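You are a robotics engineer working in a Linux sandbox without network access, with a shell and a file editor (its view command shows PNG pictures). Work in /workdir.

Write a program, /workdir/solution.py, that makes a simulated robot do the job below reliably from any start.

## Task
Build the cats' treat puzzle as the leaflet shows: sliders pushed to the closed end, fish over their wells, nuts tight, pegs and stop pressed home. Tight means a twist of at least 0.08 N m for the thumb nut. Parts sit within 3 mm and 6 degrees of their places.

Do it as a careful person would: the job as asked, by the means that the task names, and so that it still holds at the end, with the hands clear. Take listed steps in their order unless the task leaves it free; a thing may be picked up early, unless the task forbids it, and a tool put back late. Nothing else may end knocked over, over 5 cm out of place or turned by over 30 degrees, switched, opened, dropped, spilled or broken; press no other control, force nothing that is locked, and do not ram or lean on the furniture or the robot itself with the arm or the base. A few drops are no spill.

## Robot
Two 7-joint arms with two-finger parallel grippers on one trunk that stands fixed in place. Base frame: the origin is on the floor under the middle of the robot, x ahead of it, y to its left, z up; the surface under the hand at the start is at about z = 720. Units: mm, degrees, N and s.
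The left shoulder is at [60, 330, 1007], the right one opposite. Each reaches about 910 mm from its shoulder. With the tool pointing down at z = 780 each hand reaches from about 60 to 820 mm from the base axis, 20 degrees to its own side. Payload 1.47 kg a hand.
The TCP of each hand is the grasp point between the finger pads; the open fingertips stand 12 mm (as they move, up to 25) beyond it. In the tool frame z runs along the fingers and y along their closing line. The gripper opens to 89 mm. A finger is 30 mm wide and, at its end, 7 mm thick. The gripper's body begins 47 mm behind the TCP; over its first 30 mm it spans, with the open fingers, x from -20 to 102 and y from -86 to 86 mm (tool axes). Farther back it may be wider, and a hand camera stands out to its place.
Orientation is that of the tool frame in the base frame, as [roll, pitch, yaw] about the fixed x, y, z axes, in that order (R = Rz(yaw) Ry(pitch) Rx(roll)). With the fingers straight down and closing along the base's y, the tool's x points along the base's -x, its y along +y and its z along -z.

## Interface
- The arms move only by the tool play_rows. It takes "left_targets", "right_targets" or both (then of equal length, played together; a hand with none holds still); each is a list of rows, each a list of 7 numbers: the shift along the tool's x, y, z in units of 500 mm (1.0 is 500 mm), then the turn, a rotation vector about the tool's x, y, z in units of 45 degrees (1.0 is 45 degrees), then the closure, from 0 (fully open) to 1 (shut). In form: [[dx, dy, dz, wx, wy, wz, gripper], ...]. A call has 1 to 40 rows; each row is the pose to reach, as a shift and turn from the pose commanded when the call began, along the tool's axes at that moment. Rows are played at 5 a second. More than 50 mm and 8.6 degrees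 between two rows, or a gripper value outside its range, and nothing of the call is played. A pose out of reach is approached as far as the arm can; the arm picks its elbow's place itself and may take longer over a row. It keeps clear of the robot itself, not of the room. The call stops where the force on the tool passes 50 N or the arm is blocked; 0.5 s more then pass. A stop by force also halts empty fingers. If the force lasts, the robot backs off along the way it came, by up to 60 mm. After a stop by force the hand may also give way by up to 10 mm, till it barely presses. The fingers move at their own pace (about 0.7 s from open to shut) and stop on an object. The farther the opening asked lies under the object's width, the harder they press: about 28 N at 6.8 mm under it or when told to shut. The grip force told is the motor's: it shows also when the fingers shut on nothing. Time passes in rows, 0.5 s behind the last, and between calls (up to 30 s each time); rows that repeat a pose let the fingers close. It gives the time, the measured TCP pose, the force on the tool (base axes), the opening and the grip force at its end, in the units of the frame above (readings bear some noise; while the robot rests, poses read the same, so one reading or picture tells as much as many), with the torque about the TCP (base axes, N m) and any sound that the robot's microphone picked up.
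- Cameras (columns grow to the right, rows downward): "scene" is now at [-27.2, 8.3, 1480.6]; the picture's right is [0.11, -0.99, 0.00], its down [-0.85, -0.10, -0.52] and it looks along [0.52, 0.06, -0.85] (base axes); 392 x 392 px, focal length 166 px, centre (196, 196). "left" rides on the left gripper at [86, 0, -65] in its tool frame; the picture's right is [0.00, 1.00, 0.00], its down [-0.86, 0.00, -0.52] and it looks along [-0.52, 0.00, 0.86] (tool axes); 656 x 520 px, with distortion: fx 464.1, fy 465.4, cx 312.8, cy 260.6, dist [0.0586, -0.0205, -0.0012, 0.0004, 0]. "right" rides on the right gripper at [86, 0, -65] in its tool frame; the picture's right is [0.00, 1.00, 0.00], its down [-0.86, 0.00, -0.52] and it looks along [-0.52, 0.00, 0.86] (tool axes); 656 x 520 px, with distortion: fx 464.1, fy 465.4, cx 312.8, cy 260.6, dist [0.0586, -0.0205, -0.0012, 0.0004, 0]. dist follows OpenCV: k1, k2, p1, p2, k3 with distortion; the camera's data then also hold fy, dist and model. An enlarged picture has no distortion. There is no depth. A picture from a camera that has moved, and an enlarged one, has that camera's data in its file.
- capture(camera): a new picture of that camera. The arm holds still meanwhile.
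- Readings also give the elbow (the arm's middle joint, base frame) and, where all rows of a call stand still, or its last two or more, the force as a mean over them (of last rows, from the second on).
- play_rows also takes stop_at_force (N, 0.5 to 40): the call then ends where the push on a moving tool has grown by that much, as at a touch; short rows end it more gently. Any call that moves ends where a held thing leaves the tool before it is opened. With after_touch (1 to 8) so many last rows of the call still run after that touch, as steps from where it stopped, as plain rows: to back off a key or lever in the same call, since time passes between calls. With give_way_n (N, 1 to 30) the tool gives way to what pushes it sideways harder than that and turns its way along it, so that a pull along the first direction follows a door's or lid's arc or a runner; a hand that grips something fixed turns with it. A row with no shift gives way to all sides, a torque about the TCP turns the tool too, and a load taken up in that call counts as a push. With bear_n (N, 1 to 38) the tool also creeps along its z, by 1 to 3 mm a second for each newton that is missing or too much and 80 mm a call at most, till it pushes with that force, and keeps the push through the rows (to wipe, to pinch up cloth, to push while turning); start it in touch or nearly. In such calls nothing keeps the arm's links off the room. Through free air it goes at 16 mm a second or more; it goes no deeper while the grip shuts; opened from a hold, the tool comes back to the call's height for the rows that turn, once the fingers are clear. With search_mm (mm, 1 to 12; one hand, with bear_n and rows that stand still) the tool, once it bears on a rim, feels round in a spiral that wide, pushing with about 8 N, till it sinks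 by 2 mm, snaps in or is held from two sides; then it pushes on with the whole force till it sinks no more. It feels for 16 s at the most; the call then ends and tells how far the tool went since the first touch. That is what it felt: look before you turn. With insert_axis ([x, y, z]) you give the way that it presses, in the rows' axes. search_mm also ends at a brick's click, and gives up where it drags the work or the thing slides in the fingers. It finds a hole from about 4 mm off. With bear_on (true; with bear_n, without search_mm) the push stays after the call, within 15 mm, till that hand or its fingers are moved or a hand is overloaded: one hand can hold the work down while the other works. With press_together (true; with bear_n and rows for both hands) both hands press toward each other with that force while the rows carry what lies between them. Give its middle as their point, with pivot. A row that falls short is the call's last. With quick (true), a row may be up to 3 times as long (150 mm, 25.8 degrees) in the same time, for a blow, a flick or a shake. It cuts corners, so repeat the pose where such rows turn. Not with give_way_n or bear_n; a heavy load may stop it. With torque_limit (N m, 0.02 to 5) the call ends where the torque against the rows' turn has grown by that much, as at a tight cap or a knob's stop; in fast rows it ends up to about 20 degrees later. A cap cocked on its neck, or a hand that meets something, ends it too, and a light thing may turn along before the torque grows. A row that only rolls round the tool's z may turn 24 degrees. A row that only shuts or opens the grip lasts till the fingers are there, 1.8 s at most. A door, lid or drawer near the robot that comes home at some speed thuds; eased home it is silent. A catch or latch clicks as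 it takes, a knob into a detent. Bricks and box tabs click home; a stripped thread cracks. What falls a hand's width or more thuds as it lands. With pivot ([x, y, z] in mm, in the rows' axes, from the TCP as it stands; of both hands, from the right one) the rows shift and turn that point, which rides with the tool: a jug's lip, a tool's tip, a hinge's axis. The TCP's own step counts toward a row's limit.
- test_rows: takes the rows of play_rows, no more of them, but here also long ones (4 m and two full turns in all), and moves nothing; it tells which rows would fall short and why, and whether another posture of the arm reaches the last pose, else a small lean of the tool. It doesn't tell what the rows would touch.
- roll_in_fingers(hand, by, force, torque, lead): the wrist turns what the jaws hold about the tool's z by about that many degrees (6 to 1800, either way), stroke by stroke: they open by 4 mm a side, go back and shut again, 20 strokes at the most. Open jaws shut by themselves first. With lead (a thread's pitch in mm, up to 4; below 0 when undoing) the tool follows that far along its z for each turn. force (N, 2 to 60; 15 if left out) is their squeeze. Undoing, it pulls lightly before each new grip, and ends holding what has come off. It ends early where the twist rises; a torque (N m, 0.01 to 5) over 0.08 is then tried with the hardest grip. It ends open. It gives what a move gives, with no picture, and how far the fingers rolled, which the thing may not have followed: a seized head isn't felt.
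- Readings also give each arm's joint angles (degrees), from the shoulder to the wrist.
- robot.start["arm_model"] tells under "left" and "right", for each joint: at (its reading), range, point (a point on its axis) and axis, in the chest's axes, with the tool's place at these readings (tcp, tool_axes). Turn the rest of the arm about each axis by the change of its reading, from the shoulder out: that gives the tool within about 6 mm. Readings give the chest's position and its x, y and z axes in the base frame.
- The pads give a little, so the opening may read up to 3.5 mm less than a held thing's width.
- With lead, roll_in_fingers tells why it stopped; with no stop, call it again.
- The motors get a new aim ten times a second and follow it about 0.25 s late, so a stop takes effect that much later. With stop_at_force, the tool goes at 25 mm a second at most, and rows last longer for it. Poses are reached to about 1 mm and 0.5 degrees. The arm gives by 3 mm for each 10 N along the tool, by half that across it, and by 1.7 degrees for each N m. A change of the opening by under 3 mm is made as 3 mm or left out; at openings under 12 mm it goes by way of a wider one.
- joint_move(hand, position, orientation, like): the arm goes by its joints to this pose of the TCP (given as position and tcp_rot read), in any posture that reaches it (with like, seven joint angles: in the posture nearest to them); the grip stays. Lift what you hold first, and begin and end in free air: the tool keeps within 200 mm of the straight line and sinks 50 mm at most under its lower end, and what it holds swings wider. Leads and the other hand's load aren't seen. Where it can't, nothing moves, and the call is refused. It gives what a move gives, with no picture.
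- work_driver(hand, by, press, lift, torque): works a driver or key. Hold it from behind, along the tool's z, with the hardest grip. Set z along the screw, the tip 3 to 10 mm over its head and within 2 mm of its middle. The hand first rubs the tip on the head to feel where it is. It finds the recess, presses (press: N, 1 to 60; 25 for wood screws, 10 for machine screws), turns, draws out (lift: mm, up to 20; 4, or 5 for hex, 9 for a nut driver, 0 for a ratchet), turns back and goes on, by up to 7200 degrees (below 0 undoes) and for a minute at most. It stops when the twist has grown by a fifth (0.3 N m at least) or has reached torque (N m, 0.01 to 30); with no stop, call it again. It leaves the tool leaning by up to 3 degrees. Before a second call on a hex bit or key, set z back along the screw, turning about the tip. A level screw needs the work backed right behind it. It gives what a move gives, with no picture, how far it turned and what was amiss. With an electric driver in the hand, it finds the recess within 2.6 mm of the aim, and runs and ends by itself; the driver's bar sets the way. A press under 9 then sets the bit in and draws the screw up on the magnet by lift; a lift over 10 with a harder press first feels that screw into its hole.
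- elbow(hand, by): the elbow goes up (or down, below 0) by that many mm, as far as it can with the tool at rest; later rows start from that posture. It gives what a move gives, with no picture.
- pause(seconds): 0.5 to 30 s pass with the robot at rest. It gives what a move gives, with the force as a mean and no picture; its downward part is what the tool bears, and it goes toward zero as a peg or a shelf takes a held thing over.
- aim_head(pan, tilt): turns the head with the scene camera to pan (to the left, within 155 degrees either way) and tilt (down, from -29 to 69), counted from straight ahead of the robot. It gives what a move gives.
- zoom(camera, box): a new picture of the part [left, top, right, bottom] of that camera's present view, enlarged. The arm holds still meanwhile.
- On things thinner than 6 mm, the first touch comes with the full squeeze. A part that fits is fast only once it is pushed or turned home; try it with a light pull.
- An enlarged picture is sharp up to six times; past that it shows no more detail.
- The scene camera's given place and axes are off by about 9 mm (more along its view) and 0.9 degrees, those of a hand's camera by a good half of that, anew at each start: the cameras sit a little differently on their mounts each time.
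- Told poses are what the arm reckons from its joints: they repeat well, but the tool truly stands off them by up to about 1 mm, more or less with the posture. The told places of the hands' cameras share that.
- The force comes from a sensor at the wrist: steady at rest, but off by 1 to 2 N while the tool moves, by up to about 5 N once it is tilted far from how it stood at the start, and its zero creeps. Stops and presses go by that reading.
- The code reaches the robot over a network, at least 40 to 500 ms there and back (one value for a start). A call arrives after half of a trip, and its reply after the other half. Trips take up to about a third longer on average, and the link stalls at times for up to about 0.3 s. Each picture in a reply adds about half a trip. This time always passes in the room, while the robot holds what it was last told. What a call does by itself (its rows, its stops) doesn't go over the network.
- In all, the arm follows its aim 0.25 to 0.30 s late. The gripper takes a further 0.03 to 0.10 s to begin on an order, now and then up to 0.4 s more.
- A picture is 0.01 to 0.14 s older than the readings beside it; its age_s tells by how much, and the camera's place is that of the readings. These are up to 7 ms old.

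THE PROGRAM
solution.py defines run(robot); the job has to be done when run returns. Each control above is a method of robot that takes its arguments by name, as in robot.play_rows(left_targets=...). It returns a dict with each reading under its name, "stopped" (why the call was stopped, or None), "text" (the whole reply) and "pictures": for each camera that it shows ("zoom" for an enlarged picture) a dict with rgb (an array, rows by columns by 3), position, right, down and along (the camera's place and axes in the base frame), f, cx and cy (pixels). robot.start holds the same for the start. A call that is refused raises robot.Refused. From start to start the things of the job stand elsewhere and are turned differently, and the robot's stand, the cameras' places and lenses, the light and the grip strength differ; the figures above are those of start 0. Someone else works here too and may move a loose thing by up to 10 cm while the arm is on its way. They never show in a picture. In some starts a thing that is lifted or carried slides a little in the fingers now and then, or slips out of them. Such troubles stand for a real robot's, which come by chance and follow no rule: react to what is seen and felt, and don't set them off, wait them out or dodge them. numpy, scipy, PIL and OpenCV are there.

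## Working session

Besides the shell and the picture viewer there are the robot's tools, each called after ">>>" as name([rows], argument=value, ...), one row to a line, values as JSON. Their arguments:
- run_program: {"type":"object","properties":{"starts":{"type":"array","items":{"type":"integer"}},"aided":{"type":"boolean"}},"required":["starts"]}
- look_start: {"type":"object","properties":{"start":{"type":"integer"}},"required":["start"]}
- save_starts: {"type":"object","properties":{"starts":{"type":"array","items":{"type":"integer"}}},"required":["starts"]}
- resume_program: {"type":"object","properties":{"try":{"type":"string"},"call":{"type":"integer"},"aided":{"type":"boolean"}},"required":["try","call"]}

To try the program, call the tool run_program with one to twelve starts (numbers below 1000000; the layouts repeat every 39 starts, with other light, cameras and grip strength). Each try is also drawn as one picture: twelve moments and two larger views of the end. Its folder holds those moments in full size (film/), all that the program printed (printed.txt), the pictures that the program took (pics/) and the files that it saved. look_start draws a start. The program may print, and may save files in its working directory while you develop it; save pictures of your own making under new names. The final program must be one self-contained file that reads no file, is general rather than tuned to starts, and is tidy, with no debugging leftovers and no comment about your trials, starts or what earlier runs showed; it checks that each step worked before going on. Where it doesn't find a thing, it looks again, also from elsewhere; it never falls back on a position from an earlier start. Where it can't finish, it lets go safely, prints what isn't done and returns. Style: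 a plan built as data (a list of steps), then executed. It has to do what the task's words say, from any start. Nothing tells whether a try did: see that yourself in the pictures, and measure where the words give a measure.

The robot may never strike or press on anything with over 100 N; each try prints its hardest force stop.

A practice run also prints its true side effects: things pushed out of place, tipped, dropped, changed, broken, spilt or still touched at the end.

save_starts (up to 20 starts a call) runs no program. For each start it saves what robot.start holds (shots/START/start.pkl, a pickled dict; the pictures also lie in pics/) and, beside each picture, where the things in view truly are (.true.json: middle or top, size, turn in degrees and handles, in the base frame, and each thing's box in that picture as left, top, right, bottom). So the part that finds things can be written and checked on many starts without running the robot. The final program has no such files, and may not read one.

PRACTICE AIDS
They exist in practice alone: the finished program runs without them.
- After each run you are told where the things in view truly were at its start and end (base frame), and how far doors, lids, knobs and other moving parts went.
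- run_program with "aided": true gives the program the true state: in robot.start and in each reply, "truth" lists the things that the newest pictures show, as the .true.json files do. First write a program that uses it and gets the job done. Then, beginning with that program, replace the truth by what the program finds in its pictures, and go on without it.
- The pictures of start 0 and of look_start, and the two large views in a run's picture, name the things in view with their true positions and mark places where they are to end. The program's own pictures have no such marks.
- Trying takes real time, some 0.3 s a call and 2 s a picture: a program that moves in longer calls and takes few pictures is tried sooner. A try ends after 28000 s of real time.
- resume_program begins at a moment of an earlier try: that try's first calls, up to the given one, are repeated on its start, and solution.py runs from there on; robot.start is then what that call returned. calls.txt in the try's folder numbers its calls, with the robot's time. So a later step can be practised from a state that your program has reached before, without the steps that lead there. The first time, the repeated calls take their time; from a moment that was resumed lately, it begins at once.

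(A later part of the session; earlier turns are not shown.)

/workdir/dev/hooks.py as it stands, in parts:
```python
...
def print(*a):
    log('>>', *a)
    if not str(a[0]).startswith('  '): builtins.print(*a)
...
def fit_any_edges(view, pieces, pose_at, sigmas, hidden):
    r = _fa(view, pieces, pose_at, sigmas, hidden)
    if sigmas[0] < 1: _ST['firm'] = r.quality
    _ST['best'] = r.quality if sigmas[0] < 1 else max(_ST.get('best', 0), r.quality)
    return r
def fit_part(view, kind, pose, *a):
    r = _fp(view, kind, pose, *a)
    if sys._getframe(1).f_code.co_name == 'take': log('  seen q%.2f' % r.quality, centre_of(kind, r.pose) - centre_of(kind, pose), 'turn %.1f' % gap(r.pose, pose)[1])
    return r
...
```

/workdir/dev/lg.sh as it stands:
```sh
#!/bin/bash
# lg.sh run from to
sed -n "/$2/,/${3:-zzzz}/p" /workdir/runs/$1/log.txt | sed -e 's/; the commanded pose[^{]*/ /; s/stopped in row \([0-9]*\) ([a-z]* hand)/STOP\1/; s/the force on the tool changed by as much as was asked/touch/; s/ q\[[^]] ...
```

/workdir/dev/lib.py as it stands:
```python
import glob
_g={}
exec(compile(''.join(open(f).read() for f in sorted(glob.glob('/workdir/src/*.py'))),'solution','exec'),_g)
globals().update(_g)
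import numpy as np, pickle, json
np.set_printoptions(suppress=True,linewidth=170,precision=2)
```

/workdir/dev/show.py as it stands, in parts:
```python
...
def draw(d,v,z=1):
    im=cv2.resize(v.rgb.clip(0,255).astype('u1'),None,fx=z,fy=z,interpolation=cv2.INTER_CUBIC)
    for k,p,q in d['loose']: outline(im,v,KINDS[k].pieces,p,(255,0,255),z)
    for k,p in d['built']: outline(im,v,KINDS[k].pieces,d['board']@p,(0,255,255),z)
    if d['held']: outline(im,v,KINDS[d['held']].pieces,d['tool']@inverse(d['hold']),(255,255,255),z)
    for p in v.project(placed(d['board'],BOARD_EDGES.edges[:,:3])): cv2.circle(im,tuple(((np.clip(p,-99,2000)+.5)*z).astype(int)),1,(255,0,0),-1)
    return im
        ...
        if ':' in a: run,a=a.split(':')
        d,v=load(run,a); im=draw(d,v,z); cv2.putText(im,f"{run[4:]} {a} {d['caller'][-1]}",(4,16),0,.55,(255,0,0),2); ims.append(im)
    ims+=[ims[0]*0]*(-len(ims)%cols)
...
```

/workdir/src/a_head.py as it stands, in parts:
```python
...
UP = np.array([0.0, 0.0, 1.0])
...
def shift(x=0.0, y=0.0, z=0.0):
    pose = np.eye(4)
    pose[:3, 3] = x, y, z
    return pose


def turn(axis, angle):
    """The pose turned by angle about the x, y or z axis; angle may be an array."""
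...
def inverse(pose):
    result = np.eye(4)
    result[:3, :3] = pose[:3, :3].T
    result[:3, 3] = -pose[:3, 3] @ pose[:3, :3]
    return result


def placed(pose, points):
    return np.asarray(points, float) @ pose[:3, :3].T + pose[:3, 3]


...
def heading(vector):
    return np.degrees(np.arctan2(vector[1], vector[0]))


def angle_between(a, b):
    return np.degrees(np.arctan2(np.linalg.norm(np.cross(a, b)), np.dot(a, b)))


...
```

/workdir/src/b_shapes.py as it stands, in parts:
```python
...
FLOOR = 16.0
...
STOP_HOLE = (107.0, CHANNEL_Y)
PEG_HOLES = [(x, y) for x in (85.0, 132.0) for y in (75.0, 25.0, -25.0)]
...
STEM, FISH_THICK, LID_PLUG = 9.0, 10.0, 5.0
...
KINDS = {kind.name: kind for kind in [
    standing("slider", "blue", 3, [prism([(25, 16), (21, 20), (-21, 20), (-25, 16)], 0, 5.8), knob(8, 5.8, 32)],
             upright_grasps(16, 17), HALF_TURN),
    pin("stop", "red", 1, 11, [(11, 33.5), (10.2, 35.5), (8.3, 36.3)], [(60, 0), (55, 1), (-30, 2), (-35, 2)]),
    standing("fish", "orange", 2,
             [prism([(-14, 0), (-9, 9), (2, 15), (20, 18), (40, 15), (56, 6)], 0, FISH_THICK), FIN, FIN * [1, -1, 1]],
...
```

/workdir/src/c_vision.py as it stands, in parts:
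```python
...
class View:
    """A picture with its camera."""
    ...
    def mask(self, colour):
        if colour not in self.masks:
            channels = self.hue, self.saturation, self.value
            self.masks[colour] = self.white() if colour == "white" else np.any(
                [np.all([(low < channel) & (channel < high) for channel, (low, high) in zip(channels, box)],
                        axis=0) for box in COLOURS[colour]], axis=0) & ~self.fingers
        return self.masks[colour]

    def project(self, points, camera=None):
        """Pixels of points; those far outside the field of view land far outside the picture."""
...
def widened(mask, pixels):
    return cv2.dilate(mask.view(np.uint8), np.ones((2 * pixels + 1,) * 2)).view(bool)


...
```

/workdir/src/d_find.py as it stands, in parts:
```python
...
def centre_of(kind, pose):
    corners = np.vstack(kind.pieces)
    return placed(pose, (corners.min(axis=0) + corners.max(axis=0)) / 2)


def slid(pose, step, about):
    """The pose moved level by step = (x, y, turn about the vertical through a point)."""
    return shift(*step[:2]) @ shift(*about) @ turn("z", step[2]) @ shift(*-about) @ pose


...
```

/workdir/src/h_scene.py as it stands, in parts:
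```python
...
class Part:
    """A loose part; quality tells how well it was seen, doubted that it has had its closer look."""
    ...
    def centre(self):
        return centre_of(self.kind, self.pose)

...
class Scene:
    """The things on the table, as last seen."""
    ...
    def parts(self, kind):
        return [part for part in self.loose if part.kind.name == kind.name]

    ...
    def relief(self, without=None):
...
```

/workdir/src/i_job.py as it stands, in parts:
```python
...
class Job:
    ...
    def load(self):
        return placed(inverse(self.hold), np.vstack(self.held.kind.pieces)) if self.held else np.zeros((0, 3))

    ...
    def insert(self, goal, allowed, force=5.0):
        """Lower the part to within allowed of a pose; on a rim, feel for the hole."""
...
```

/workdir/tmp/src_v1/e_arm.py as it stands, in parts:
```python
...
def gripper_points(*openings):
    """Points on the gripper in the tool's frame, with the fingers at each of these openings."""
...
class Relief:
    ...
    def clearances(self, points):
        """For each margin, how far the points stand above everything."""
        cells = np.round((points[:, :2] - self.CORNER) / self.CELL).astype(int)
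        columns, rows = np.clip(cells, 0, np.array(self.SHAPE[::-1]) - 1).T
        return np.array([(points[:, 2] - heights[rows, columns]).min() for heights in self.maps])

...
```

```bash
cd /workdir && cat > tmp/t1.py <<'E'
import sys; sys.path.insert(0,'dev')
from lib import *
import glob
for run in ['012_start1','012_start8','012_start10']:
    print(run); last={}
    for f in sorted(glob.glob(f'runs/{run}/v*.pkl')):
        d=pickle.load(open(f,'rb'))
        out=[]
        for t in d['truth'] or []:
            if t['name']=='green peg' and t['centre'][2]>760 and t['centre'][2]<775:
                c=placed(inverse(d['board']),t['centre'])
                h=int(np.argmin([np.linalg.norm(c[:2]-x) for x in PEG_HOLES]))
                s=(tuple(t['centre']),t.get('tilt'))
                if last.get(h)!=s: out.append(f"h{h} off{(c[:2]-PEG_HOLES[h]).round(1)} z{t['centre'][2]} tilt{t.get('tilt')} sz{t['size']}")
                last[h]=s
        if out: print(f[-8:-4],d['caller'][-1],'; '.join(out))
E
OPENBLAS_NUM_THREADS=1 python tmp/t1.py
```

```text
012_start1
0242 inspect h5 off[ 0.8 -2.5] z767.0 tilt4 sz[16.0, 16.0, 47.0]
0261 inspect h5 off[ 1.7 -1.8] z767.0 tilt3 sz[16.0, 16.0, 47.0]; h4 off[ 2.8 -0.4] z769.0 tilt2 sz[16.0, 16.0, 47.0]
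0290 take h2 off[ 2.4 -2.4] z767.0 tilt5 sz[16.0, 16.0, 47.0]
0298 hover h4 off[ 2.9 -1.8] z769.0 tilt3 sz[16.0, 16.0, 47.0]
0322 look_at h2 off[ 1.2 -0.5] z764.0 tilt1 sz[16.0, 16.0, 47.0]
0348 look_at h2 off[ 1.2 -0.5] z763.0 tilt0 sz[16.0, 16.0, 47.0]
0393 inspect h3 off[-1.6 -3.4] z769.0 tilt6 sz[16.0, 16.0, 47.0]
0441 look_at h4 off[ 2.  -0.8] z769.0 tilt3 sz[16.0, 16.0, 47.0]
0616 press_home h5 off[-1.1 -1.5] z766.0 tilt5 sz[16.0, 16.0, 47.0]
0624 press_home h3 off[-1.5 -2.2] z769.0 tilt5 sz[16.0, 16.0, 47.0]; h2 off[-0.6  0.1] z764.0 tilt0 sz[16.0, 16.0, 47.0]
0632 press_home h2 off[-0.1 -1.5] z764.0 tilt4 sz[16.0, 16.0, 47.0]; h5 off[-0.9 -1.2] z766.0 tilt4 sz[16.0, 16.0, 47.0]
0642 press_home h2 off[-0.4 -0.3] z764.0 tilt3 sz[16.0, 16.0, 47.0]
0751 hover h2 off[ 1.4 -0.4] z765.0 tilt3 sz[16.0, 16.0, 47.0]
0756 inspect h2 off[ 1.2 -0.7] z765.0 tilt2 sz[16.0, 16.0, 47.0]
012_start8
0224 inspect h0 off[-0.4  2.9] z768.0 tilt3 sz[16.0, 16.0, 47.0]
0277 hover h3 off[-0.7  1.2] z768.0 tilt2 sz[16.0, 16.0, 47.0]
0284 inspect h1 off[-1.1  2.6] z768.0 tilt4 sz[16.0, 16.0, 47.0]
0322 inspect h4 off[0.3 4.4] z768.0 tilt5 sz[16.0, 16.0, 47.0]
0360 inspect h4 off[-0.8  2.8] z768.0 tilt5 sz[16.0, 16.0, 47.0]
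0398 inspect h5 off[-2.5  2.4] z768.0 tilt6 sz[16.0, 16.0, 47.0]
0413 press_home h0 off[-0.3  2.4] z768.0 tilt7 sz[16.0, 16.0, 47.0]
0422 press_home h4 off[1.1 2.5] z768.0 tilt5 sz[16.0, 16.0, 47.0]; h5 off[0.4 1.5] z768.0 tilt6 sz[16.0, 16.0, 47.0]
0430 press_home h1 off[0.4 1.4] z768.0 tilt5 sz[16.0, 16.0, 47.0]; h3 off[0.  2.7] z769.0 tilt8 sz[16.0, 16.0, 47.0]
0483 press_home h5 off[0.5 1.5] z768.0 tilt5 sz[16.0, 16.0, 47.0]; h3 off[-0.2  2.5] z769.0 tilt7 sz[16.0, 16.0, 47.0]
012_start10
0237 inspect h0 off[-0.7  3.6] z768.0 tilt6 sz[16.0, 16.0, 47.0]
0255 inspect h0 off[-1.3  2.6] z768.0 tilt5 sz[16.0, 16.0, 47.0]
0274 inspect h1 off[0.4 1.5] z768.0 tilt2 sz[16.0, 16.0, 47.0]
0297 hover h1 off[0.8 1.7] z768.0 tilt1 sz[16.0, 16.0, 47.0]; h0 off[-0.7  2.7] z768.0 tilt5 sz[16.0, 16.0, 47.0]
0367 inspect h2 off[0.3 1.6] z768.0 tilt1 sz[16.0, 16.0, 47.0]
0386 inspect h5 off[-0.9  1. ] z766.0 tilt2 sz[16.0, 16.0, 47.0]
0401 press_home h5 off[ 0.2 -0.3] z766.0 tilt1 sz[16.0, 16.0, 47.0]; h0 off[1.1 3.1] z769.0 tilt8 sz[16.0, 16.0, 47.0]
0437 press_home h1 off[-0.5  1.7] z766.0 tilt5 sz[16.0, 16.0, 47.0]
0445 press_home h1 off[-0.2  1. ] z766.0 tilt6 sz[16.0, 16.0, 47.0]
0453 press_home h1 off[-0.5  1.1] z766.0 tilt5 sz[16.0, 16.0, 47.0]
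0461 press_home h2 off[1.3 1.9] z767.0 tilt6 sz[16.0, 16.0, 47.0]
0469 take h5 off[-0.   0.3] z764.0 tilt2 sz[16.0, 16.0, 47.0]; h2 off[1.  1.7] z767.0 tilt5 sz[16.0, 16.0, 47.0]
0506 inspect h1 off[-1.3  0.7] z766.0 tilt4 sz[16.0, 16.0, 47.0]; h5 off[-1.6  0.5] z764.0 tilt2 sz[16.0, 16.0, 47.0]; h2 off[-0.6  1.7] z767.0 tilt4 sz[16.0, 16.0, 47.0]
0572 inspect h1 off[-2.3  2.1] z766.0 tilt3 sz[16.0, 16.0, 47.0]; h5 off[-2.3  2.2] z764.0 tilt1 sz[16.0, 16.0, 47.0]
```

```bash
cd /workdir && cat > tmp/t2.py <<'E'
import sys; sys.path.insert(0,'dev')
from show import *
import glob
kn=sys.argv[1]; kind=KINDS[kn]
for run in sys.argv[2:]:
    print(run)
    for f in sorted(glob.glob(f'runs/{run}/v*.pkl')):
        d=pickle.load(open(f,'rb'))
        if d['caller'][-1]!='take': continue
        cands=[(np.linalg.norm(centre_of(KINDS[k],p)-placed(d['tool'],(0,0,15))+55*UP),k,p) for k,p,q in d['loose']]
        _,k,p=min(cands,key=lambda c:c[0])
        if k!=kn: continue
        v=View(d['pic'],d['cor'],d['gains'])
        pose,q=fit_part(v,kind,p,v.mask(kind.colour),v.fingers,(14,8,4,2))
        c=centre_of(kind,pose)
        p2,q2=fit_any_edges(v,kind.pieces,lambda x:slid(pose,x,c),(3,3,3),widened(v.fingers,2))
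        t=min(d['truth'],key=lambda t:np.linalg.norm(np.array(t['centre'])-c)); tc=np.array(t['centre'])
        ax=pose[:3,2] if kn in('peg','stop') else pose[:3,0]; cam=v.pose[:3,3]-c; side=np.cross(UP,ax)
        e=c-tc; e2=centre_of(kind,p2)-tc
        print(f[-8:-4],d['side'][0],'q%.2f/%.2f'%(q,q2),'est-true along %.1f side %.1f | any %.1f %.1f'%(e@ax,e@side,e2@ax,e2@side),'z',tc[2],'base',e[:2].round(1),'cam',np.array([cam@ax,cam@side,cam[2]]).round(),t['size'],t['tilt'])
E
OPENBLAS_NUM_THREADS=1 python tmp/t2.py peg 012_start1 012_start8 012_start10
```

```text
012_start1
0229 r q0.86/0.90 est-true along 1.2 side -0.8 | any 1.2 -0.8 z 728.0 base [-0.9 -1.1] cam [130.  -1.  98.] [16.0, 16.0, 47.0] 91
0246 r q0.87/0.90 est-true along 1.2 side -0.4 | any 1.2 -0.4 z 728.0 base [-0.8 -1. ] cam [130.  -2.  98.] [16.0, 16.0, 47.0] 91
0267 r q0.82/0.83 est-true along 1.1 side 0.8 | any 1.0 0.8 z 728.0 base [-1.4 -0. ] cam [130.  -2.  97.] [16.0, 16.0, 47.0] 91
0290 l q0.92/0.91 est-true along -46.1 side -40.9 | any -46.2 -40.9 z 728.0 base [-60.  -14.3] cam [ 49.  -6. 168.] [16.0, 16.0, 47.0] 91
0307 r q0.87/0.90 est-true along 0.9 side -0.9 | any 0.9 -0.9 z 728.0 base [-0.9 -0.9] cam [129.  -0.  98.] [16.0, 16.0, 47.0] 91
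0334 r q0.69/0.90 est-true along 2.0 side 0.9 | any 2.0 0.9 z 757.0 base [-0.9 -2. ] cam [ 26.   1. 193.] [16.0, 16.0, 47.0] 91
0360 l q0.90/0.93 est-true along 0.1 side 0.5 | any 0.1 0.5 z 728.0 base [0.5 0.1] cam [ 16.  -3. 180.] [16.0, 16.0, 47.0] 91
0378 r q0.89/0.91 est-true along 1.9 side -0.2 | any 1.9 -0.2 z 727.0 base [-0.2 -1.9] cam [ 24.   6. 194.] [16.0, 16.0, 47.0] 91
0396 r q0.92/0.93 est-true along -0.7 side 0.2 | any -0.7 0.2 z 728.0 base [-0.3 -0.6] cam [ 54.  -1. 186.] [16.0, 16.0, 47.0] 91
0413 l q0.86/0.92 est-true along 0.4 side -0.0 | any 0.3 -0.0 z 728.0 base [0.  0.4] cam [115.  -2.  92.] [16.0, 16.0, 47.0] 91
012_start8
0211 r q0.86/0.88 est-true along 0.9 side 1.6 | any 0.9 1.6 z 728.0 base [1.7 0.7] cam [113.  -1.  93.] [16.0, 16.0, 47.0] 91
0228 r q0.86/0.87 est-true along 0.3 side 0.6 | any 0.2 0.7 z 728.0 base [ 0.3 -0.6] cam [111.  -1.  92.] [16.0, 16.0, 47.0] 91
0252 r q0.92/0.93 est-true along 0.5 side 0.5 | any 0.5 0.5 z 728.0 base [-0.2  0.7] cam [ 45.  -2. 168.] [16.0, 16.0, 47.0] 91
0269 r q0.87/0.88 est-true along 2.1 side 0.8 | any 2.0 0.8 z 728.0 base [-0.8  2.1] cam [111.  -2.  92.] [16.0, 16.0, 47.0] 91
0289 r q0.95/0.95 est-true along 1.0 side 1.4 | any 1.0 1.4 z 728.0 base [-0.3  1.7] cam [ 82.  -0. 137.] [16.0, 16.0, 47.0] 91
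0306 r q0.86/0.88 est-true along 1.7 side 2.3 | any 1.7 2.3 z 728.0 base [1.7 2.3] cam [111.   2.  93.] [16.0, 16.0, 47.0] 91
0327 r q0.92/0.93 est-true along -0.2 side 0.5 | any -0.2 0.5 z 728.0 base [-0.5 -0.1] cam [ 46.  -1. 168.] [16.0, 16.0, 47.0] 91
0344 r q0.89/0.91 est-true along 2.0 side 0.8 | any 2.0 0.7 z 728.0 base [-0.7  2.1] cam [111.  -3.  92.] [16.0, 16.0, 47.0] 91
0364 r q0.94/0.94 est-true along 0.2 side 1.6 | any 0.2 1.6 z 728.0 base [-0.4  1.6] cam [ 13.  -0. 177.] [16.0, 16.0, 47.0] 91
0382 r q0.87/0.90 est-true along 2.0 side 0.9 | any 1.9 0.9 z 728.0 base [-0.9  2. ] cam [112.  -4.  91.] [16.0, 16.0, 47.0] 91
012_start10
0221 r q0.89/0.92 est-true along 0.4 side -0.3 | any 0.3 -0.3 z 728.0 base [-0.5 -0.2] cam [121.  -8.  92.] [16.0, 16.0, 47.0] 91
0242 r q0.88/0.90 est-true along 1.6 side -0.4 | any 1.5 -0.4 z 728.0 base [-1.4  0.9] cam [123.  -5.  92.] [16.0, 16.0, 47.0] 91
0260 l q0.90/0.91 est-true along 0.1 side 0.3 | any 0.1 0.3 z 728.0 base [-0.3  0.1] cam [116.   4.  82.] [16.0, 16.0, 47.0] 91
0279 r q0.86/0.86 est-true along 0.6 side 0.9 | any 0.5 0.9 z 728.0 base [0.7 0.8] cam [122.  -5.  90.] [16.0, 16.0, 47.0] 91
0304 r q0.88/0.90 est-true along 1.8 side 0.6 | any 1.7 0.6 z 728.0 base [1.8 0.5] cam [122.  -5.  92.] [16.0, 16.0, 47.0] 91
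0329 r q0.90/0.92 est-true along 1.8 side 1.1 | any 1.8 1.1 z 727.0 base [1.9 0.9] cam [121.  -4.  92.] [16.0, 16.0, 47.0] 91
0354 r q0.91/0.92 est-true along 1.5 side 0.8 | any 1.5 0.8 z 727.0 base [1.5 0.7] cam [118.  -6.  92.] [16.0, 16.0, 47.0] 91
0372 r q0.90/0.92 est-true along 0.6 side -0.6 | any 0.5 -0.6 z 728.0 base [-0.8  0.1] cam [121.  -5.  90.] [16.0, 16.0, 47.0] 91
```

```bash
cd /workdir && grep -B1 -E "held q0.(70/0.84|57/0.74|67/0.86|45/0.73|41/0.62|52/0.62|58/0.63)" runs/012_*/log.txt | grep capture; cat > tmp/crop.py <<'E'
"crop.py out cols run:n ... : crops around the held part, raw | overlay"
import sys; sys.path.insert(0,'dev')
from show import *
out,cols=sys.argv[1],int(sys.argv[2]); ims=[]
for a in sys.argv[3:]:
    if ':' in a: run,a=a.split(':')
    d,v=load(run,a); z=2
    im=draw(d,v,z); raw=cv2.resize(v.rgb.clip(0,255).astype('u1'),None,fx=z,fy=z,interpolation=cv2.INTER_CUBIC)
    c=v.project(centre_of(KINDS[d['held']],d['tool']@inverse(d['hold'])))*z
    x,y=int(np.clip(c[0]-160,0,1312-320)),int(np.clip(c[1]-200,0,1040-400))
    t=im[y:y+400,x:x+320].copy(); cv2.putText(t,f"{run[4:]} {a}",(4,16),0,.55,(255,0,0),2); ims.append(t)
ims+=[ims[0]*0]*(-len(ims)%cols)
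cv2.imwrite(out,np.vstack([np.hstack(ims[i:i+cols]) for i in range(0,len(ims),cols)])[...,::-1])
E
```

```text
runs/012_start1/log.txt-   #421 capture left
runs/012_start1/log.txt-   #767 capture left
runs/012_start10/log.txt-   #250 capture right
runs/012_start10/log.txt-   #477 capture left
runs/012_start10/log.txt-   #499 capture left
runs/012_start8/log.txt-   #297 capture right
runs/012_start8/log.txt-   #577 capture left
```

```bash
cd /workdir && OPENBLAS_NUM_THREADS=1 python tmp/crop.py tmp/a.png 4 012_start1:421 767 276 012_start10:250 477 499 012_start8:297 219
```

```text
(no output)
```

View /workdir/tmp/a.png

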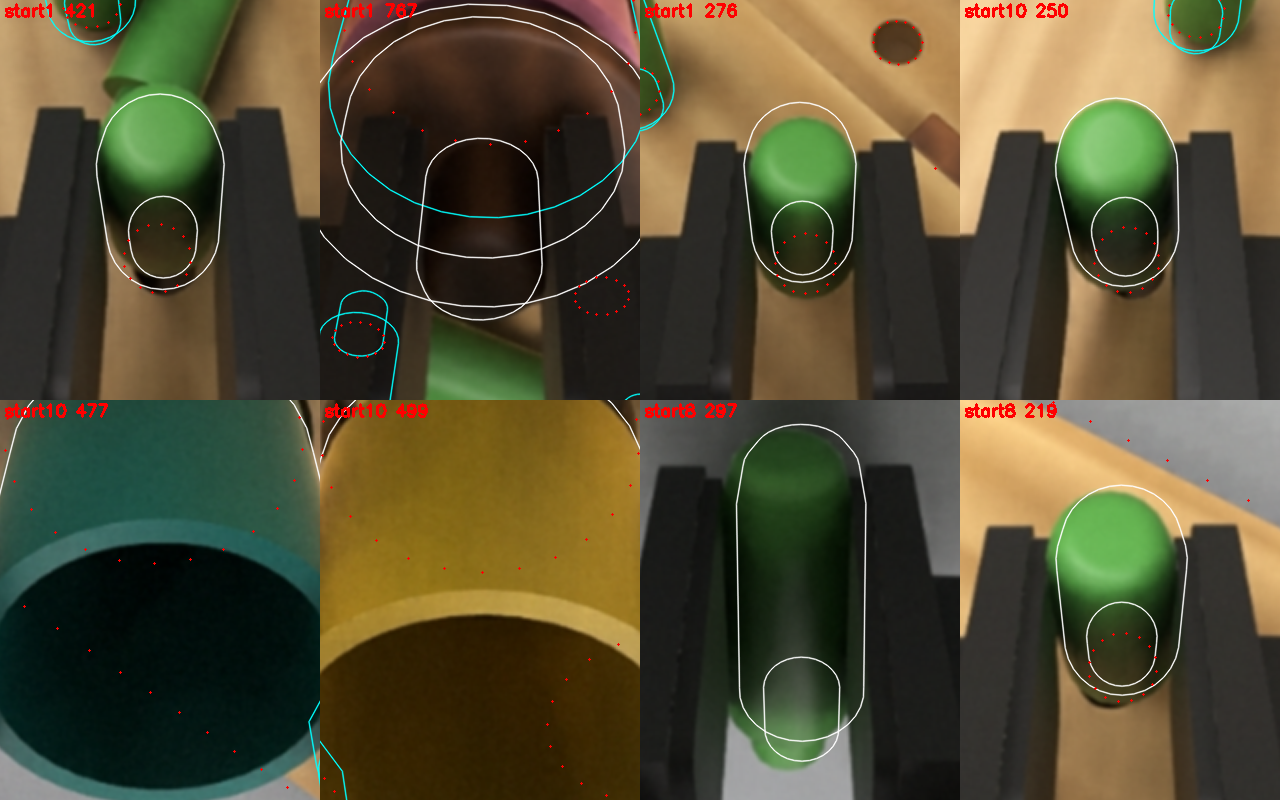

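```bash
cd /workdir && grep -B4 "left the tool" runs/00[89]*/log.txt | sed -e 's/ q\[[^]]*\]//' | cut -c1-200; W=200 dev/lg.sh 012_start10 '== teal cup' '== yellow' | sed "s/{'stops so far[^}]*}//"; cat runs/012_start1/printed.txt | tail -5; ls runs/012_start1 | grep -v pkl
```

```text
runs/009_start1/log.txt-   #78 t176 play r n1  p[609.0, -158.2, 781.2] f[0.4, -0.3, 0.3] w29.7  
runs/009_start1/log.txt-   #79 t178 play r n7 {'stop_at_force': 10} p[608.0, -157.8, 751.0] f[0.3, -0.3, 0.0] w29.7  
runs/009_start1/log.txt-   #80 t179 play r n1  p[607.9, -157.8, 750.8] f[0.4, -0.3, 0.0] w15.2  
runs/009_start1/log.txt-   #81 t181 play r n3  p[607.6, -157.8, 810.1] f[0.2, -0.2, -0.4] w15.2  
runs/009_start1/log.txt:   #83 t185 play r n20  p[545.4, 141.3, 836.2] f[0.5, -0.5, -0.2] w5.5 stopped in row 16 (right hand): the held thing left the tool; the commanded pose is now the measured one 
runs/009_start1/log.txt:>> peg 2 into its hole: the right hand did not arrive: stopped in row 16 (right hand): the held thing left the tool; the commanded pose is now the measured one
== teal cup into its recess t=1098 real=4638
choose teal cup [736.2 357.7 747. ] q0.84 left board cost 1.3 lean 0 goal [635.4 220.8 736. ]
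#466 t1105 play r n25  p[281.3,-559.6,1009.8] f[-0.1,0.1,-0.2] w0.0  
#468 t1110 play l n20  p[735.7,357.2,828.4] f[0.3,-0.3,-0.9] w60.0  
#469 capture left
seen q0.76 [-0.5 -0.5  0. ] turn 0.0
#470 t1112 play l n1  p[736.2,357.1,800.1] f[-0.2,-0.5,-0.4] w60.0  
#471 t1114 play l n6 {'F': 8} p[735.1,357.4,773.9] f[-0.1,-0.3,-0.3] w60.0  
#472 t1116 play l n1  p[735.3,357.5,774.3] f[-0.1,-0.2,-0.1] w44.8  
#473 t1117 play l n2  p[735.1,357.4,801.2] f[0.1,-0.2,-0.9] w44.4  
#475 t1119 play l n8  p[634.3,220.9,825.8] f[-0.2,-0.8,-0.5] w44.4  
#476 t1120 play l n1  p[634.6,220.2,811.7] f[-1.2,-1.3,-1.0] w44.4  
#477 capture left
held q0.45/0.73 [ -2.5   0.1 -14.9   0.    4.    0. ] true-est [1.6 0.6 0.6]
edges wood q0.65 [-0.8 -1.4  0. ] yaw -0.04
#478 t1123 play l n1  p[631.8,222.0,811.0] f[-2.3,0.0,-1.2] w44.4  
#479 t1124 play l n7 {'F': 5.0} p[631.7,222.0,804.5] f[-1.4,-0.4,-0.7] w44.4 STOP7: touch 
>>    above -0.7
#480 t1126 play l n1  p[632.7,221.0,804.4] f[-0.3,-0.4,-0.6] w55.6  
#481 t1127 play l n3  p[632.2,220.9,859.2] f[-0.3,-0.5,-0.7] w55.6  
#482 capture left
edges wood q0.89 [ 0.  -0.2  0. ] yaw -0.04
>>    inspect 0.88 0.67 [ 0.1  0.2 -1.5  0.   0.  -0. ]
== yellow cup into its recess t=1127 real=4752
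peg 6 into its hole: no peg was found
peg 6 into its hole: no peg was found
peg 6 into its hole: no peg was found
peg 4 pressed home: the left hand did not arrive: it fell short
sim 1712 real 6848
calls.txt
film
film.png
log.txt
pics
printed.txt
solution.py
```

```bash
cd /workdir && cat > tmp/t3.py <<'E'
import sys; sys.path.insert(0,'dev')
from show import *
import glob
def scene_of(d):
    s=Scene(); s.board=d['board']; s.leaflet=d['leaflet']; s.built=[(KINDS[k],p) for k,p in d['built']]; s.loose=[Part(KINDS[k],p,q) for k,p,q in d['loose']]
    return s
if __name__=='__main__':
  for run in ['012_start1','012_start8','012_start10']:
    for f in sorted(glob.glob(f'runs/{run}/v*.pkl')):
        d=pickle.load(open(f,'rb'))
        if len(d['built'])==3: break
    s=scene_of(d); kind=KINDS['stop']; part=s.parts(kind)[0]; rel=s.relief(part)
    print(run,f,part.centre(),heading(part.pose[:3,2]),'board',s.board[:3,3],heading(s.board[:,0]))
    goal=s.board@shift(*STOP_HOLE,FLOOR-STEM)
    for g in kind.grasps:
        if g.final:
            print(round(angle_between(g.pose[:3,2],-UP)),[round(float(rel.clearances(placed(goal@turn('z',a)@g.pose,gripper_points(g.width,g.width+10)))[0])) for a in range(0,360,30)])
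E
OPENBLAS_NUM_THREADS=1 python tmp/t3.py
```

```text
012_start1 runs/012_start1/v0115.pkl [ 870.33 -149.53  731.  ] 122.23844083668045 board [555.04 100.54 720.  ] 85.0285511201579
0 [-5, -5, -5, -5, -5, -5, -5, -5, -5, -5, -5, -5]
60 [-17, -12, -12, -12, -12, -12, -12, -12, -12, -12, -12, -12]
55 [-12, -12, -12, -12, -12, -12, -12, -12, -12, -12, -12, -12]
30 [-12, -12, -12, -12, -12, -12, -12, -12, -12, -12, -12, -12]
35 [-12, -12, -12, -12, -12, -12, -13, -12, -12, -12, -12, -12]
012_start8 runs/012_start8/v0126.pkl [ 788.1  -254.96  731.  ] 84.35234146943593 board [601.04  49.24 720.  ] -91.13267029286123
0 [-5, -5, -5, -5, -5, -5, -5, -5, -5, -5, -5, -5]
60 [-17, -12, -12, -16, -16, -12, -12, -12, -12, -12, -12, -12]
55 [-12, -12, -12, -12, -12, -12, -12, -12, -12, -12, -12, -12]
30 [-12, -12, -12, -12, -12, -12, -12, -12, -12, -12, -12, -12]
35 [-12, -12, -12, -12, -12, -12, -13, -12, -12, -12, -12, -12]
012_start10 runs/012_start10/v0135.pkl [ 731.32 -226.31  731.  ] -84.40851227541823 board [569.72 101.41 720.  ] -90.17236639944346
0 [-5, -5, -5, -5, -5, -5, -5, -5, -5, -5, -5, -5]
60 [-17, -12, -12, -12, -12, -12, -12, -12, -12, -12, -12, -12]
55 [-12, -12, -12, -12, -12, -12, -12, -12, -12, -12, -12, -12]
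30 [-12, -12, -12, -12, -12, -12, -12, -12, -12, -12, -12, -12]
35 [-12, -12, -12, -12, -12, -12, -13, -12, -12, -12, -12, -12]
```

```bash
cd /workdir && W=330 dev/lg.sh 012_start1 '== nut 1' '== peg 1' | sed "s/{'hand[^}]*}//; s/{'by[^}]*}//" | grep -v "^#[0-9]* t[0-9]* \(join\|play l n[0-9]*  p\)"; for r in 8 10; do W=330 dev/lg.sh 012_start$r '== nut 1' '== peg 1' | grep -E "roll|STOP|above|^#.*F.: 8|==" | sed "s/{'by[^}]*}//"; done
```

```text
== nut 1 tight t=315 real=901
choose nut [605.2 330.6 728. ] q0.59 left board cost 3.6 lean 0 goal [548.8 -33.1 760. ]
#158 capture left
>>    the nut needed a closer look
choose nut [604.3 330.9 728. ] q0.84 left board cost 3.6 lean 0 goal [548.8 -33.1 760. ]
#162 capture left
seen q0.91 [-0.1 -0.8  0. ] turn 0.0
#164 t333 play l n6 {'F': 8} p[604.2,330.0,748.9] f[0.1,0.0,0.1] w38.5  
#170 capture left
held q0.80/0.80 [-0.2  0.5 -0.2 -0.  -0.  -0. ] true-est [ 0.5 -0.3 -0.1]
edges wood q0.77 [0.2 0.1 0. ] yaw 0.06
#172 t345 play l n12 {'F': 5.0} p[548.9,-34.6,796.6] f[-0.1,-2.0,-0.4] w23.1 STOP8: touch 
#173 t353 play l n3 {'bear_n': 9,'search_mm': 4,'insert_axis': [-0.0,-0.0,1.0]} p[545.3,-33.7,795.9] f[-0.3,-1.3,-0.1] w23.1 STOP3: it sank and bears again,or is held from two sides {'the left tool went since the first touch': [-3.5,0.9,-0.6]}
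#174 t355 play l n7 {'F': 5.0} p[545.2,-33.7,795.9] f[-0.3,-0.6,-0.1] w23.1 STOP3: touch 
>> nut 1 tight: the nut does not go in
#180 capture left
held q0.83/0.83 [-0.4  0.8 -0.5 -0.  -0.  -0. ] true-est [-0.3  0.4 -0.2]
#182 t366 play l n7 {'F': 3} p[604.6,328.7,750.6] f[0.2,0.1,-0.1] w23.1 STOP6: touch 
choose nut [604.2 330.1 728. ] q1.00 left board cost 3.6 lean 0 goal [549. -33. 760.]
#187 capture left
seen q0.90 [ 0.4 -0.7  0. ] turn 0.0
#189 t374 play l n5 {'F': 8} p[604.8,329.9,749.2] f[0.0,-0.1,-0.2] w37.6  
#195 capture left
held q0.80/0.80 [-0.1  0.5  0.  -0.1 -0.   0. ] true-est [ 0.4 -0.4 -0.1]
edges wood q0.86 [-3.6  1.4  0. ] yaw -0.55
#197 t387 play l n12 {'F': 5.0} p[545.4,-31.9,794.5] f[0.1,-0.8,0.2] w23.1 STOP8: touch 
>>    above 5.6
#198 t449 roll l n0  p[546.2,-32.1,793.6] f[0.2,0.1,-0.1] w35.6  {'fingers rolled': 1180.0,'strokes': 7}
#199 t525 roll l n0  p[545.9,-31.5,792.3] f[0.1,-0.6,-0.4] w35.6 the twist at the wrist rose to the torque asked for {'fingers rolled': 978.0,'strokes': 8}
>>    tight True
#202 capture left
edges wood q0.72 [ 0.2 -0.3  0. ] yaw 0.05
>>    inspect 0.92 0.88 [ 0.6 -0.4 -0.2  0.   0.   0. ]
== nut 2 tight t=528 real=1898
choose nut [645.  538.3 728. ] q0.45 left board cost 3.7 lean 0 goal [554.3  62.8 760. ]
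#205 capture left
>>    the nut needed a closer look
choose nut [645.1 537.2 728. ] q0.86 left board cost 3.7 lean 0 goal [554.3  62.8 760. ]
#208 capture left
seen q0.83 [-0.4  0.5  0. ] turn 0.0
#210 t540 play l n5 {'F': 8} p[644.9,537.5,749.1] f[0.4,0.1,-0.1] w38.1  
#216 capture left
held q0.75/0.75 [-0.9  0.2 -0.4  0.   0.2  0. ] true-est [ 0.2 -0.6  0.4]
edges wood q0.49 [0.9 0.3 0. ] yaw 0.10
#218 t553 play l n12 {'F': 5.0} p[554.9,62.1,795.2] f[0.0,-0.5,-0.5] w24.4 STOP7: touch 
>>    above 5.5
#219 t616 roll l n0  p[554.1,62.4,794.8] f[0.2,-0.5,-0.6] w37.2  {'fingers rolled': 1050.0,'strokes': 7}
#220 t676 roll l n0  p[554.7,62.2,794.0] f[0.1,-0.4,-0.4] w36.3  {'fingers rolled': 900.0,'strokes': 6}
#221 t709 roll l n0  p[554.1,62.6,793.3] f[-0.2,-0.3,-0.5] w35.6 the twist at the wrist rose to the torque asked for {'fingers rolled': 205.0,'strokes': 4}
>>    tight True
#224 capture left
edges wood q0.73 [-0.3 -0.7  0. ] yaw -0.17
>>    inspect 0.94 0.77 [ 0.6 -0.1  0.1  0.   0.   0. ]
== peg 1 into its hole t=711 real=2689
== nut 1 tight t=334 real=1031
#171 t355 play l n6 {'F': 8} p[745.8,279.9,747.8] f[0.1,-0.3,0.2] w38.0  
#179 t367 play l n12 {'F': 5.0} p[598.6,183.2,793.7] f[0.2,-0.3,0.4] w23.2 STOP7: touch 
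>>    above 5.9
#180 t428 roll l n0  p[599.6,182.7,792.1] f[0.2,-0.3,0.3] w35.5  {'fingers rolled': 1070.0,'strokes': 7}
#181 t498 roll l n0  p[599.6,182.9,789.9] f[0.3,-0.3,0.2] w35.5  {'fingers rolled': 1080.0,'strokes': 7}
#182 t518 roll l n0  p[599.5,183.2,790.3] f[0.1,-0.3,0.0] w35.5 the twist at the wrist rose to the torque asked for {'fingers rolled': 1.0,'strokes': 2}
== nut 2 tight t=520 real=1883
#190 t528 play l n6 {'F': 8} p[746.1,120.2,749.4] f[0.1,-0.7,0.8] w38.5  
#198 t541 play l n13 {'F': 5.0} p[597.6,87.9,796.0] f[0.2,-0.5,0.6] w23.2 STOP9: touch 
#200 t560 play l n7 {'F': 5.0} p[592.6,89.5,795.3] f[-0.1,-0.6,0.8] w23.2 STOP3: touch 
>>    above 6.3
#201 t620 roll l n0  p[592.4,89.1,793.3] f[0.0,-0.3,0.3] w35.5  {'fingers rolled': 1090.0,'strokes': 7}
#202 t698 roll l n0  p[592.4,89.1,791.2] f[0.0,-0.3,0.3] w35.2 the twist at the wrist rose to the torque asked for {'fingers rolled': 1028.0,'strokes': 8}
== peg 1 into its hole t=700 real=2729
== nut 1 tight t=329 real=1014
#181 t338 play l n5 {'F': 8} p[716.3,208.9,749.1] f[-0.5,-0.4,-0.6] w37.6  
#189 t347 play l n12 {'F': 5.0} p[565.4,234.0,794.9] f[-0.5,0.1,0.6] w24.4 STOP9: touch 
>>    above 5.4
#190 t408 roll l n0  p[564.1,234.6,793.7] f[0.0,-0.2,-0.4] w37.2  {'fingers rolled': 1070.0,'strokes': 7}
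#191 t468 roll l n0  p[563.9,234.1,792.4] f[-0.2,-0.1,-0.2] w36.4  {'fingers rolled': 900.0,'strokes': 6}
#192 t492 roll l n0  p[564.1,234.3,792.2] f[-0.1,0.0,-0.4] w35.2 the twist at the wrist rose to the torque asked for {'fingers rolled': 144.0,'strokes': 3}
== nut 2 tight t=494 real=1783
#200 t507 play l n6 {'F': 8} p[723.7,97.0,745.8] f[0.2,-0.3,-0.6] w38.4  
#208 t517 play l n12 {'F': 5.0} p[563.5,139.6,793.0] f[-2.0,1.1,-0.7] w24.8 STOP8: touch 
#209 t524 play l n3 {'bear_n': 9,'search_mm': 4,'insert_axis': [0.0,-0.0,1.0]} p[559.2,139.5,791.5] f[-0.1,0.0,-0.1] w24.8 STOP3: it sank and bears again,or is held from two sides {'the left tool went since the first touch': [-4.1,0.1,-0.1]}
#210 t525 play l n6 {'F': 5.0} p[559.2,139.5,791.5] f[0.4,-0.2,-0.1] w24.8 STOP3: touch 
>>    above 5.8
#211 t588 roll l n0  p[558.9,140.0,790.5] f[0.1,0.0,-0.4] w37.6  {'fingers rolled': 1100.0,'strokes': 7}
#212 t649 roll l n0  p[559.7,139.0,790.5] f[0.2,-0.1,-0.4] w37.6  {'fingers rolled': 900.0,'strokes': 6}
#213 t672 roll l n0  p[558.8,138.4,790.8] f[0.2,0.0,-0.3] w35.2 the twist at the wrist rose to the torque asked for {'fingers rolled': 134.0,'strokes': 3}
== peg 1 into its hole t=674 real=2581
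```

```bash
cd /workdir && W=200 dev/lg.sh 012_start8 '== slider 1' '== stop into' | sed "s/{'stops so far[^}]*}//" | grep -E "edges|held|STOP|above|short|search|==|>>"; W=200 dev/lg.sh 012_start10 '== slider 1' '== stop into' | sed "s/{'stops so far[^}]*}//" | grep -E "edges|held|STOP|above|short|search|==|>>";  W=200 dev/lg.sh 012_start1 '== slider 1' '== stop into' | grep -E "edges|held|STOP|above|short|search|==|>>"
```

```text
== slider 1 to the closed end t=70 real=198
held q0.88/0.88 [-0.6  1.2 -0.2  0.1  0.2 -0.3] true-est [ 0.6 -0.9 -0.4]
edges wood q0.82 [-0.5  0.5  0. ] yaw -0.03
#49 t99 play r n15 {'F': 5.0} p[525.3,-73.0,791.3] f[0.0,-0.2,0.2] w15.5 STOP8: touch 
#50 t110 play r n3 {'bear_n': 9,'search_mm': 4,'insert_axis': [-0.01,-0.0,1.0]} p[523.9,-73.9,776.4] f[0.3,0.1,0.8] w15.5 STOP3: it sank and bears again,or is held from two sides {'the right tool went
#51 t111 play r n3 {'F': 5.0} p[523.8,-73.8,776.4] f[-0.3,-0.4,0.5] w15.5 STOP3: touch 
>>    above -2.2
#53 t124 play r n9 {'F': 4} p[529.7,170.0,776.3] f[0.1,-0.9,-0.5] w15.5 STOP8: touch 
>>    short [-0.6 -0.7 -2.3 -0.3  0.1 -0.3]
edges wood q0.92 [0.4 0.2 0. ] yaw -0.05
>>    inspect 0.49 1.0 [ 0.4  0.1 -1.   0.   0.  -0. ]
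== slider 2 to the closed end t=126 real=381
held q0.92/0.92 [-0.5  0.4  0.5  0.   0.   0. ] true-est [ 0.2 -0.4 -0.6]
edges wood q0.88 [-0.1 -0.3  0. ] yaw -0.02
#69 t146 play r n15 {'F': 5.0} p[524.7,-72.6,777.3] f[0.1,0.0,0.3] w16.0 STOP14: touch 
>>    above -0.6
#71 t157 play r n9 {'F': 4} p[528.2,120.4,777.5] f[0.1,-0.8,-0.1] w16.0 STOP9: touch 
>>    short [-0.6 -0.1 -0.4  0.1  0.1 -0. ]
edges wood q0.86 [0.  0.1 0. ] yaw -0.03
>>    inspect 0.51 1.0 [ 0.7 -0.6 -0.7  0.   0.  -0. ]
== slider 3 to the closed end t=160 real=480
held q0.90/0.90 [-0.3  0.9  0.4 -0.   0.  -0. ] true-est [ 0.9 -0.7 -0.4]
edges wood q0.86 [-0.   0.2  0. ] yaw 0.02
#87 t178 play r n15 {'F': 5.0} p[525.2,-72.9,791.1] f[-0.3,-0.3,-0.2] w16.0 STOP8: touch 
#88 t196 play r n3 {'bear_n': 9,'search_mm': 4,'insert_axis': [-0.0,-0.0,1.0]} p[530.2,-75.1,788.3] f[0.5,2.1,7.1] w16.0  {'the right tool went since the first touch': [4.3,-2.6,-2.9]}
#89 t197 play r n9 {'F': 5.0} p[530.0,-75.2,788.3] f[-0.6,-0.4,1.0] w16.0 STOP4: touch 
>> slider 3 to the closed end: the slider does not go in
held q0.83/0.83 [-0.5 -0.5  2.5  0.  -0.2 -5.2] true-est [1.1 0.5 0.1]
#97 t206 play r n9 {'F': 3} p[638.6,-160.1,759.6] f[-0.4,-0.4,-0.5] w16.0 STOP9: touch 
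held q0.91/0.91 [-0.3  0.3  0.5  0.  -0.  -0. ] true-est [ 0.1 -0.4 -0.7]
edges wood q0.88 [ 0.1 -0.1  0. ] yaw 0.03
#112 t226 play r n15 {'F': 5.0} p[524.6,-73.1,777.8] f[-0.1,-0.2,-0.2] w16.0 STOP15: touch 
>>    above -0.6
#114 t235 play r n9 {'F': 4} p[527.9,70.1,778.1] f[-0.1,-1.0,-1.1] w16.0 STOP9: touch 
>>    short [-0.7 -0.9 -0.3  0.1  0.1  0.1]
edges wood q0.89 [-0.2  0.3  0. ] yaw -0.09
>>    inspect 0.4 1.0 [ 0.  -0.1  0.7  0.   0.   0. ]
== stop into its hole t=237 real=741
== slider 1 to the closed end t=72 real=203
>>    the slider is not where it was
held q0.89/0.89 [ 0.4  0.6  0.4 -0.  -0.   1.4] true-est [ 0.5 -0.6 -0.8]
edges wood q0.91 [0.3 0.3 0. ] yaw 0.06
#58 t104 play r n15 {'F': 5.0} p[495.5,-23.4,791.0] f[0.1,0.2,0.3] w15.6 STOP8: touch 
#59 t114 play r n3 {'bear_n': 9,'search_mm': 4,'insert_axis': [0.0,-0.0,1.0]} p[493.4,-24.3,775.9] f[0.1,0.2,0.7] w15.6 STOP3: it sank and bears again,or is held from two sides {'the right tool went s
#60 t115 play r n3 {'F': 5.0} p[493.6,-23.9,775.8] f[-0.1,0.3,0.0] w15.6 STOP3: touch 
>>    above -2.1
#62 t127 play r n9 {'F': 4} p[495.0,220.2,776.1] f[-1.0,-0.6,0.4] w15.6 STOP8: touch 
>>    short [-0.1 -0.1 -1.8 -0.2  0.1 -0.1]
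edges wood q0.83 [0.4 0.3 0. ] yaw -0.18
>>    inspect 0.74 0.98 [-0.2  0.8  0.9  0.   0.   0. ]
== slider 2 to the closed end t=130 real=381
held q0.92/0.92 [ 0.2  0.2  0.1 -0.  -0.1  0.2] true-est [ 0.1 -0.3 -0.2]
edges wood q0.91 [-0.2  0.3  0. ] yaw -0.01
#78 t147 play r n15 {'F': 5.0} p[495.3,-22.3,791.4] f[0.0,0.2,0.2] w16.0 STOP7: touch 
#79 t164 play r n3 {'bear_n': 9,'search_mm': 4,'insert_axis': [0.0,-0.0,1.0]} p[499.8,-26.6,786.9] f[2.7,1.1,6.7] w16.0  {'the right tool went since the first touch': [4.0,-5.0,-4.0]}
#80 t166 play r n8 {'F': 5.0} p[499.6,-26.5,786.9] f[-0.3,0.1,0.8] w16.0 STOP3: touch 
>> slider 2 to the closed end: the slider does not go in
held q0.77/0.77 [-1.1 -0.5  3.2  0.  -0.2 -7.7] true-est [ 0.2  0.6 -0.1]
#88 t174 play r n9 {'F': 3} p[464.2,-160.8,758.4] f[-0.1,0.7,0.5] w15.6 STOP8: touch 
held q0.91/0.91 [ 0.   0.3  0.3 -0.  -0.1  0.1] true-est [ 0.7 -0.8 -0.7]
edges wood q0.89 [-0.2  0.1  0. ] yaw -0.00
#103 t191 play r n15 {'F': 5.0} p[494.6,-22.7,777.1] f[0.0,0.4,0.4] w16.0 STOP15: touch 
>>    above -0.6
#105 t202 play r n9 {'F': 4} p[495.4,170.4,778.0] f[-0.5,-0.5,0.0] w16.0 STOP8: touch 
>>    short [-0.8 -0.4  0.3  0.   0.1 -0.2]
edges wood q0.89 [ 0.4 -0.1  0. ] yaw -0.02
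>>    inspect 0.43 0.99 [-1.  -0.3  1.4  0.   0.  -0. ]
== slider 3 to the closed end t=204 real=628
held q0.91/0.91 [-0.1  0.1  0.5 -0.  -0.1  0.2] true-est [-0.2 -0.3 -0.3]
edges wood q0.92 [-0.1  0.   0. ] yaw -0.01
#121 t220 play r n15 {'F': 5.0} p[495.0,-22.0,776.9] f[-0.4,0.5,0.5] w16.0 STOP14: touch 
>>    above -0.6
#123 t229 play r n9 {'F': 4} p[495.5,121.5,777.1] f[-0.2,-0.8,-0.1] w16.0 STOP8: touch 
>>    short [-0.7 -0.5 -0.4  0.1  0.1  0.2]
edges wood q0.91 [-0.1  0.   0. ] yaw -0.03
>>    inspect 0.49 1.0 [-0.9 -0.2  1.   0.   0.   0. ]
== stop into its hole t=231 real=724
== slider 1 to the closed end t=70 real=201
held q0.92/0.92 [-0.4  0.1 -0.4  0.   0.1  0.1] true-est [-0.3  0.7 -0.2]
edges wood q0.75 [0.4 1.1 0. ] yaw 0.11
#52 t113 play l n14 {'F': 5.0} p[640.6,218.6,777.7] f[0.2,-0.3,-0.1] w16.1 STOP14: touch 
>>    above -1.2
#54 t126 play l n9 {'F': 4} p[620.1,-25.3,778.5] f[-0.1,0.5,-0.3] w16.1 STOP9: touch 
>>    short [-1.   0.1 -0.4  0.2 -0.1  0.1]
edges wood q0.88 [-0.4  0.5  0. ] yaw 0.04
>>    inspect 0.46 1.0 [1.4 0.4 1.5 0.  0.  0. ]
== slider 2 to the closed end t=128 real=356
#65 t147 play l n2  p[480.7,-111.1,803.4] f[-0.1,0.1,-0.4] w5.5 STOP2: the held thing left the tool 
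>> slider 2 to the closed end: the left hand did not arrive: STOP2: the held thing left the tool 
held q0.92/0.92 [ 0.8 -0.1 -0.8 -0.  -0.3  0.1] true-est [ 0.  -0.9  0.6]
edges wood q0.72 [ 0.4 -1.1  0. ] yaw -0.13
#83 t177 play l n14 {'F': 5.0} p[640.4,218.0,777.3] f[-0.1,0.0,0.2] w16.1 STOP14: touch 
>>    above -1.6
#85 t188 play l n9 {'F': 4} p[624.0,26.0,777.2] f[0.8,1.0,-0.7] w16.1 STOP8: touch 
>>    short [ 1.4 -0.3 -1.7  0.   0.1 -0.2]
edges wood q0.74 [ 0.4 -0.2  0. ] yaw -0.01
>>    inspect 0.36 1.0 [-0.6  1.   1.3  0.   0.  -0. ]
== slider 3 to the closed end t=190 real=528
held q0.88/0.88 [ 0.6  0.  -0.2 -0.  -0.2  5.9] true-est [-0.4 -0.9  0.3]
edges wood q0.74 [-0.3  0.3  0. ] yaw -0.03
#101 t212 play l n15 {'F': 5.0} p[640.5,217.9,776.5] f[-0.4,0.0,-0.4] w16.1 STOP15: touch 
>>    above -1.5
#103 t220 play l n9 {'F': 4} p[627.9,75.1,776.4] f[0.0,0.8,-0.7] w16.1 STOP9: touch 
>>    short [ 1.2  0.1 -1.6 -0.  -0.1 -0. ]
edges wood q0.79 [-0.  -0.8  0. ] yaw -0.03
>>    inspect 0.25 1.0 [-1.3  1.1  2.9  0.   0.  -0. ]
== stop into its hole t=223 real=626
```

```bash
cd /workdir && cat > tmp/t4.py <<'E'
import sys; sys.path.insert(0,'dev')
from show import *
import glob, collections
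S=collections.defaultdict(collections.Counter)
for run in ['012_start1','012_start8','012_start10']:
    for f in sorted(glob.glob(f'runs/{run}/v*.pkl')):
        d=pickle.load(open(f,'rb'))
        for t in d['truth'] or []:
            if t['tilt'] in (0,90,91) if 'tilt' in t else True: S[t['name']][(t['centre'][2],tuple(t['size']),t.get('foot_top_z') and tuple(t['foot_top_z']))]+=1
for k,c in S.items():
    print(k,[(a,n) for a,n in c.most_common(6) if n>3])
E
OPENBLAS_NUM_THREADS=1 python tmp/t4.py
```

```text
puzzle board [((744.0, (320.0, 220.0, 49.0), (720.0, 769.0)), 333)]
blue slider [((751.0, (50.0, 40.0, 32.0), (735.0, 767.0)), 845), ((736.0, (50.0, 40.0, 32.0), (720.0, 752.0)), 141), ((774.0, (50.0, 40.0, 32.0), (758.0, 790.0)), 9)]
teal cup [((747.0, (46.0, 46.0, 54.0), (720.0, 774.0)), 275), ((762.0, (46.0, 46.0, 54.0), (735.0, 789.0)), 55)]
cup lid [((733.0, (48.0, 48.0, 27.0), (720.0, 747.0)), 954), ((796.0, (48.0, 48.0, 27.0), (783.0, 810.0)), 21), ((784.0, (48.0, 48.0, 27.0), (771.0, 798.0)), 12)]
yellow cup [((741.0, (46.0, 46.0, 42.0), (720.0, 762.0)), 289), ((756.0, (46.0, 46.0, 42.0), (735.0, 777.0)), 41)]
pink cup [((736.0, (46.0, 46.0, 32.0), (720.0, 752.0)), 226), ((751.0, (46.0, 46.0, 32.0), (735.0, 767.0)), 27)]
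orange fish [((754.0, (80.0, 36.0, 10.0), (749.0, 759.0)), 503), ((725.0, (80.0, 36.0, 10.0), (720.0, 730.0)), 157), ((782.0, (80.0, 36.0, 10.0), (777.0, 787.0)), 4)]
green peg [((728.0, (16.0, 16.0, 47.0), (719.0, 736.0)), 242), ((756.0, (16.0, 16.0, 47.0), (746.0, 767.0)), 61), ((763.0, (16.0, 16.0, 47.0), (740.0, 787.0)), 53), ((757.0, (16.0, 16.0, 47.0), (747.0, 767.0)), 48), ((757.0, (16.0, 16.0, 47.0), (747.0, 766.0)), 38), ((757.0, (16.0, 16.0, 47.0), (748.0, 766.0)), 25)]
thumb nut [((768.0, (25.0, 25.0, 16.0), (760.0, 776.0)), 90), ((728.0, (25.0, 25.0, 16.0), (720.0, 736.0)), 42), ((785.0, (25.0, 25.0, 16.0), (777.0, 793.0)), 4)]
peg rack [((727.0, (130.0, 80.0, 14.0), (720.0, 734.0)), 68)]
leaflet [((853.0, (420.0, 193.0, 265.0), (720.0, 985.0)), 77)]
red stop [((731.0, (22.0, 22.0, 36.0), (720.0, 742.0)), 18)]
sanding block [((735.0, (110.0, 62.0, 30.0), (720.0, 750.0)), 4)]
```

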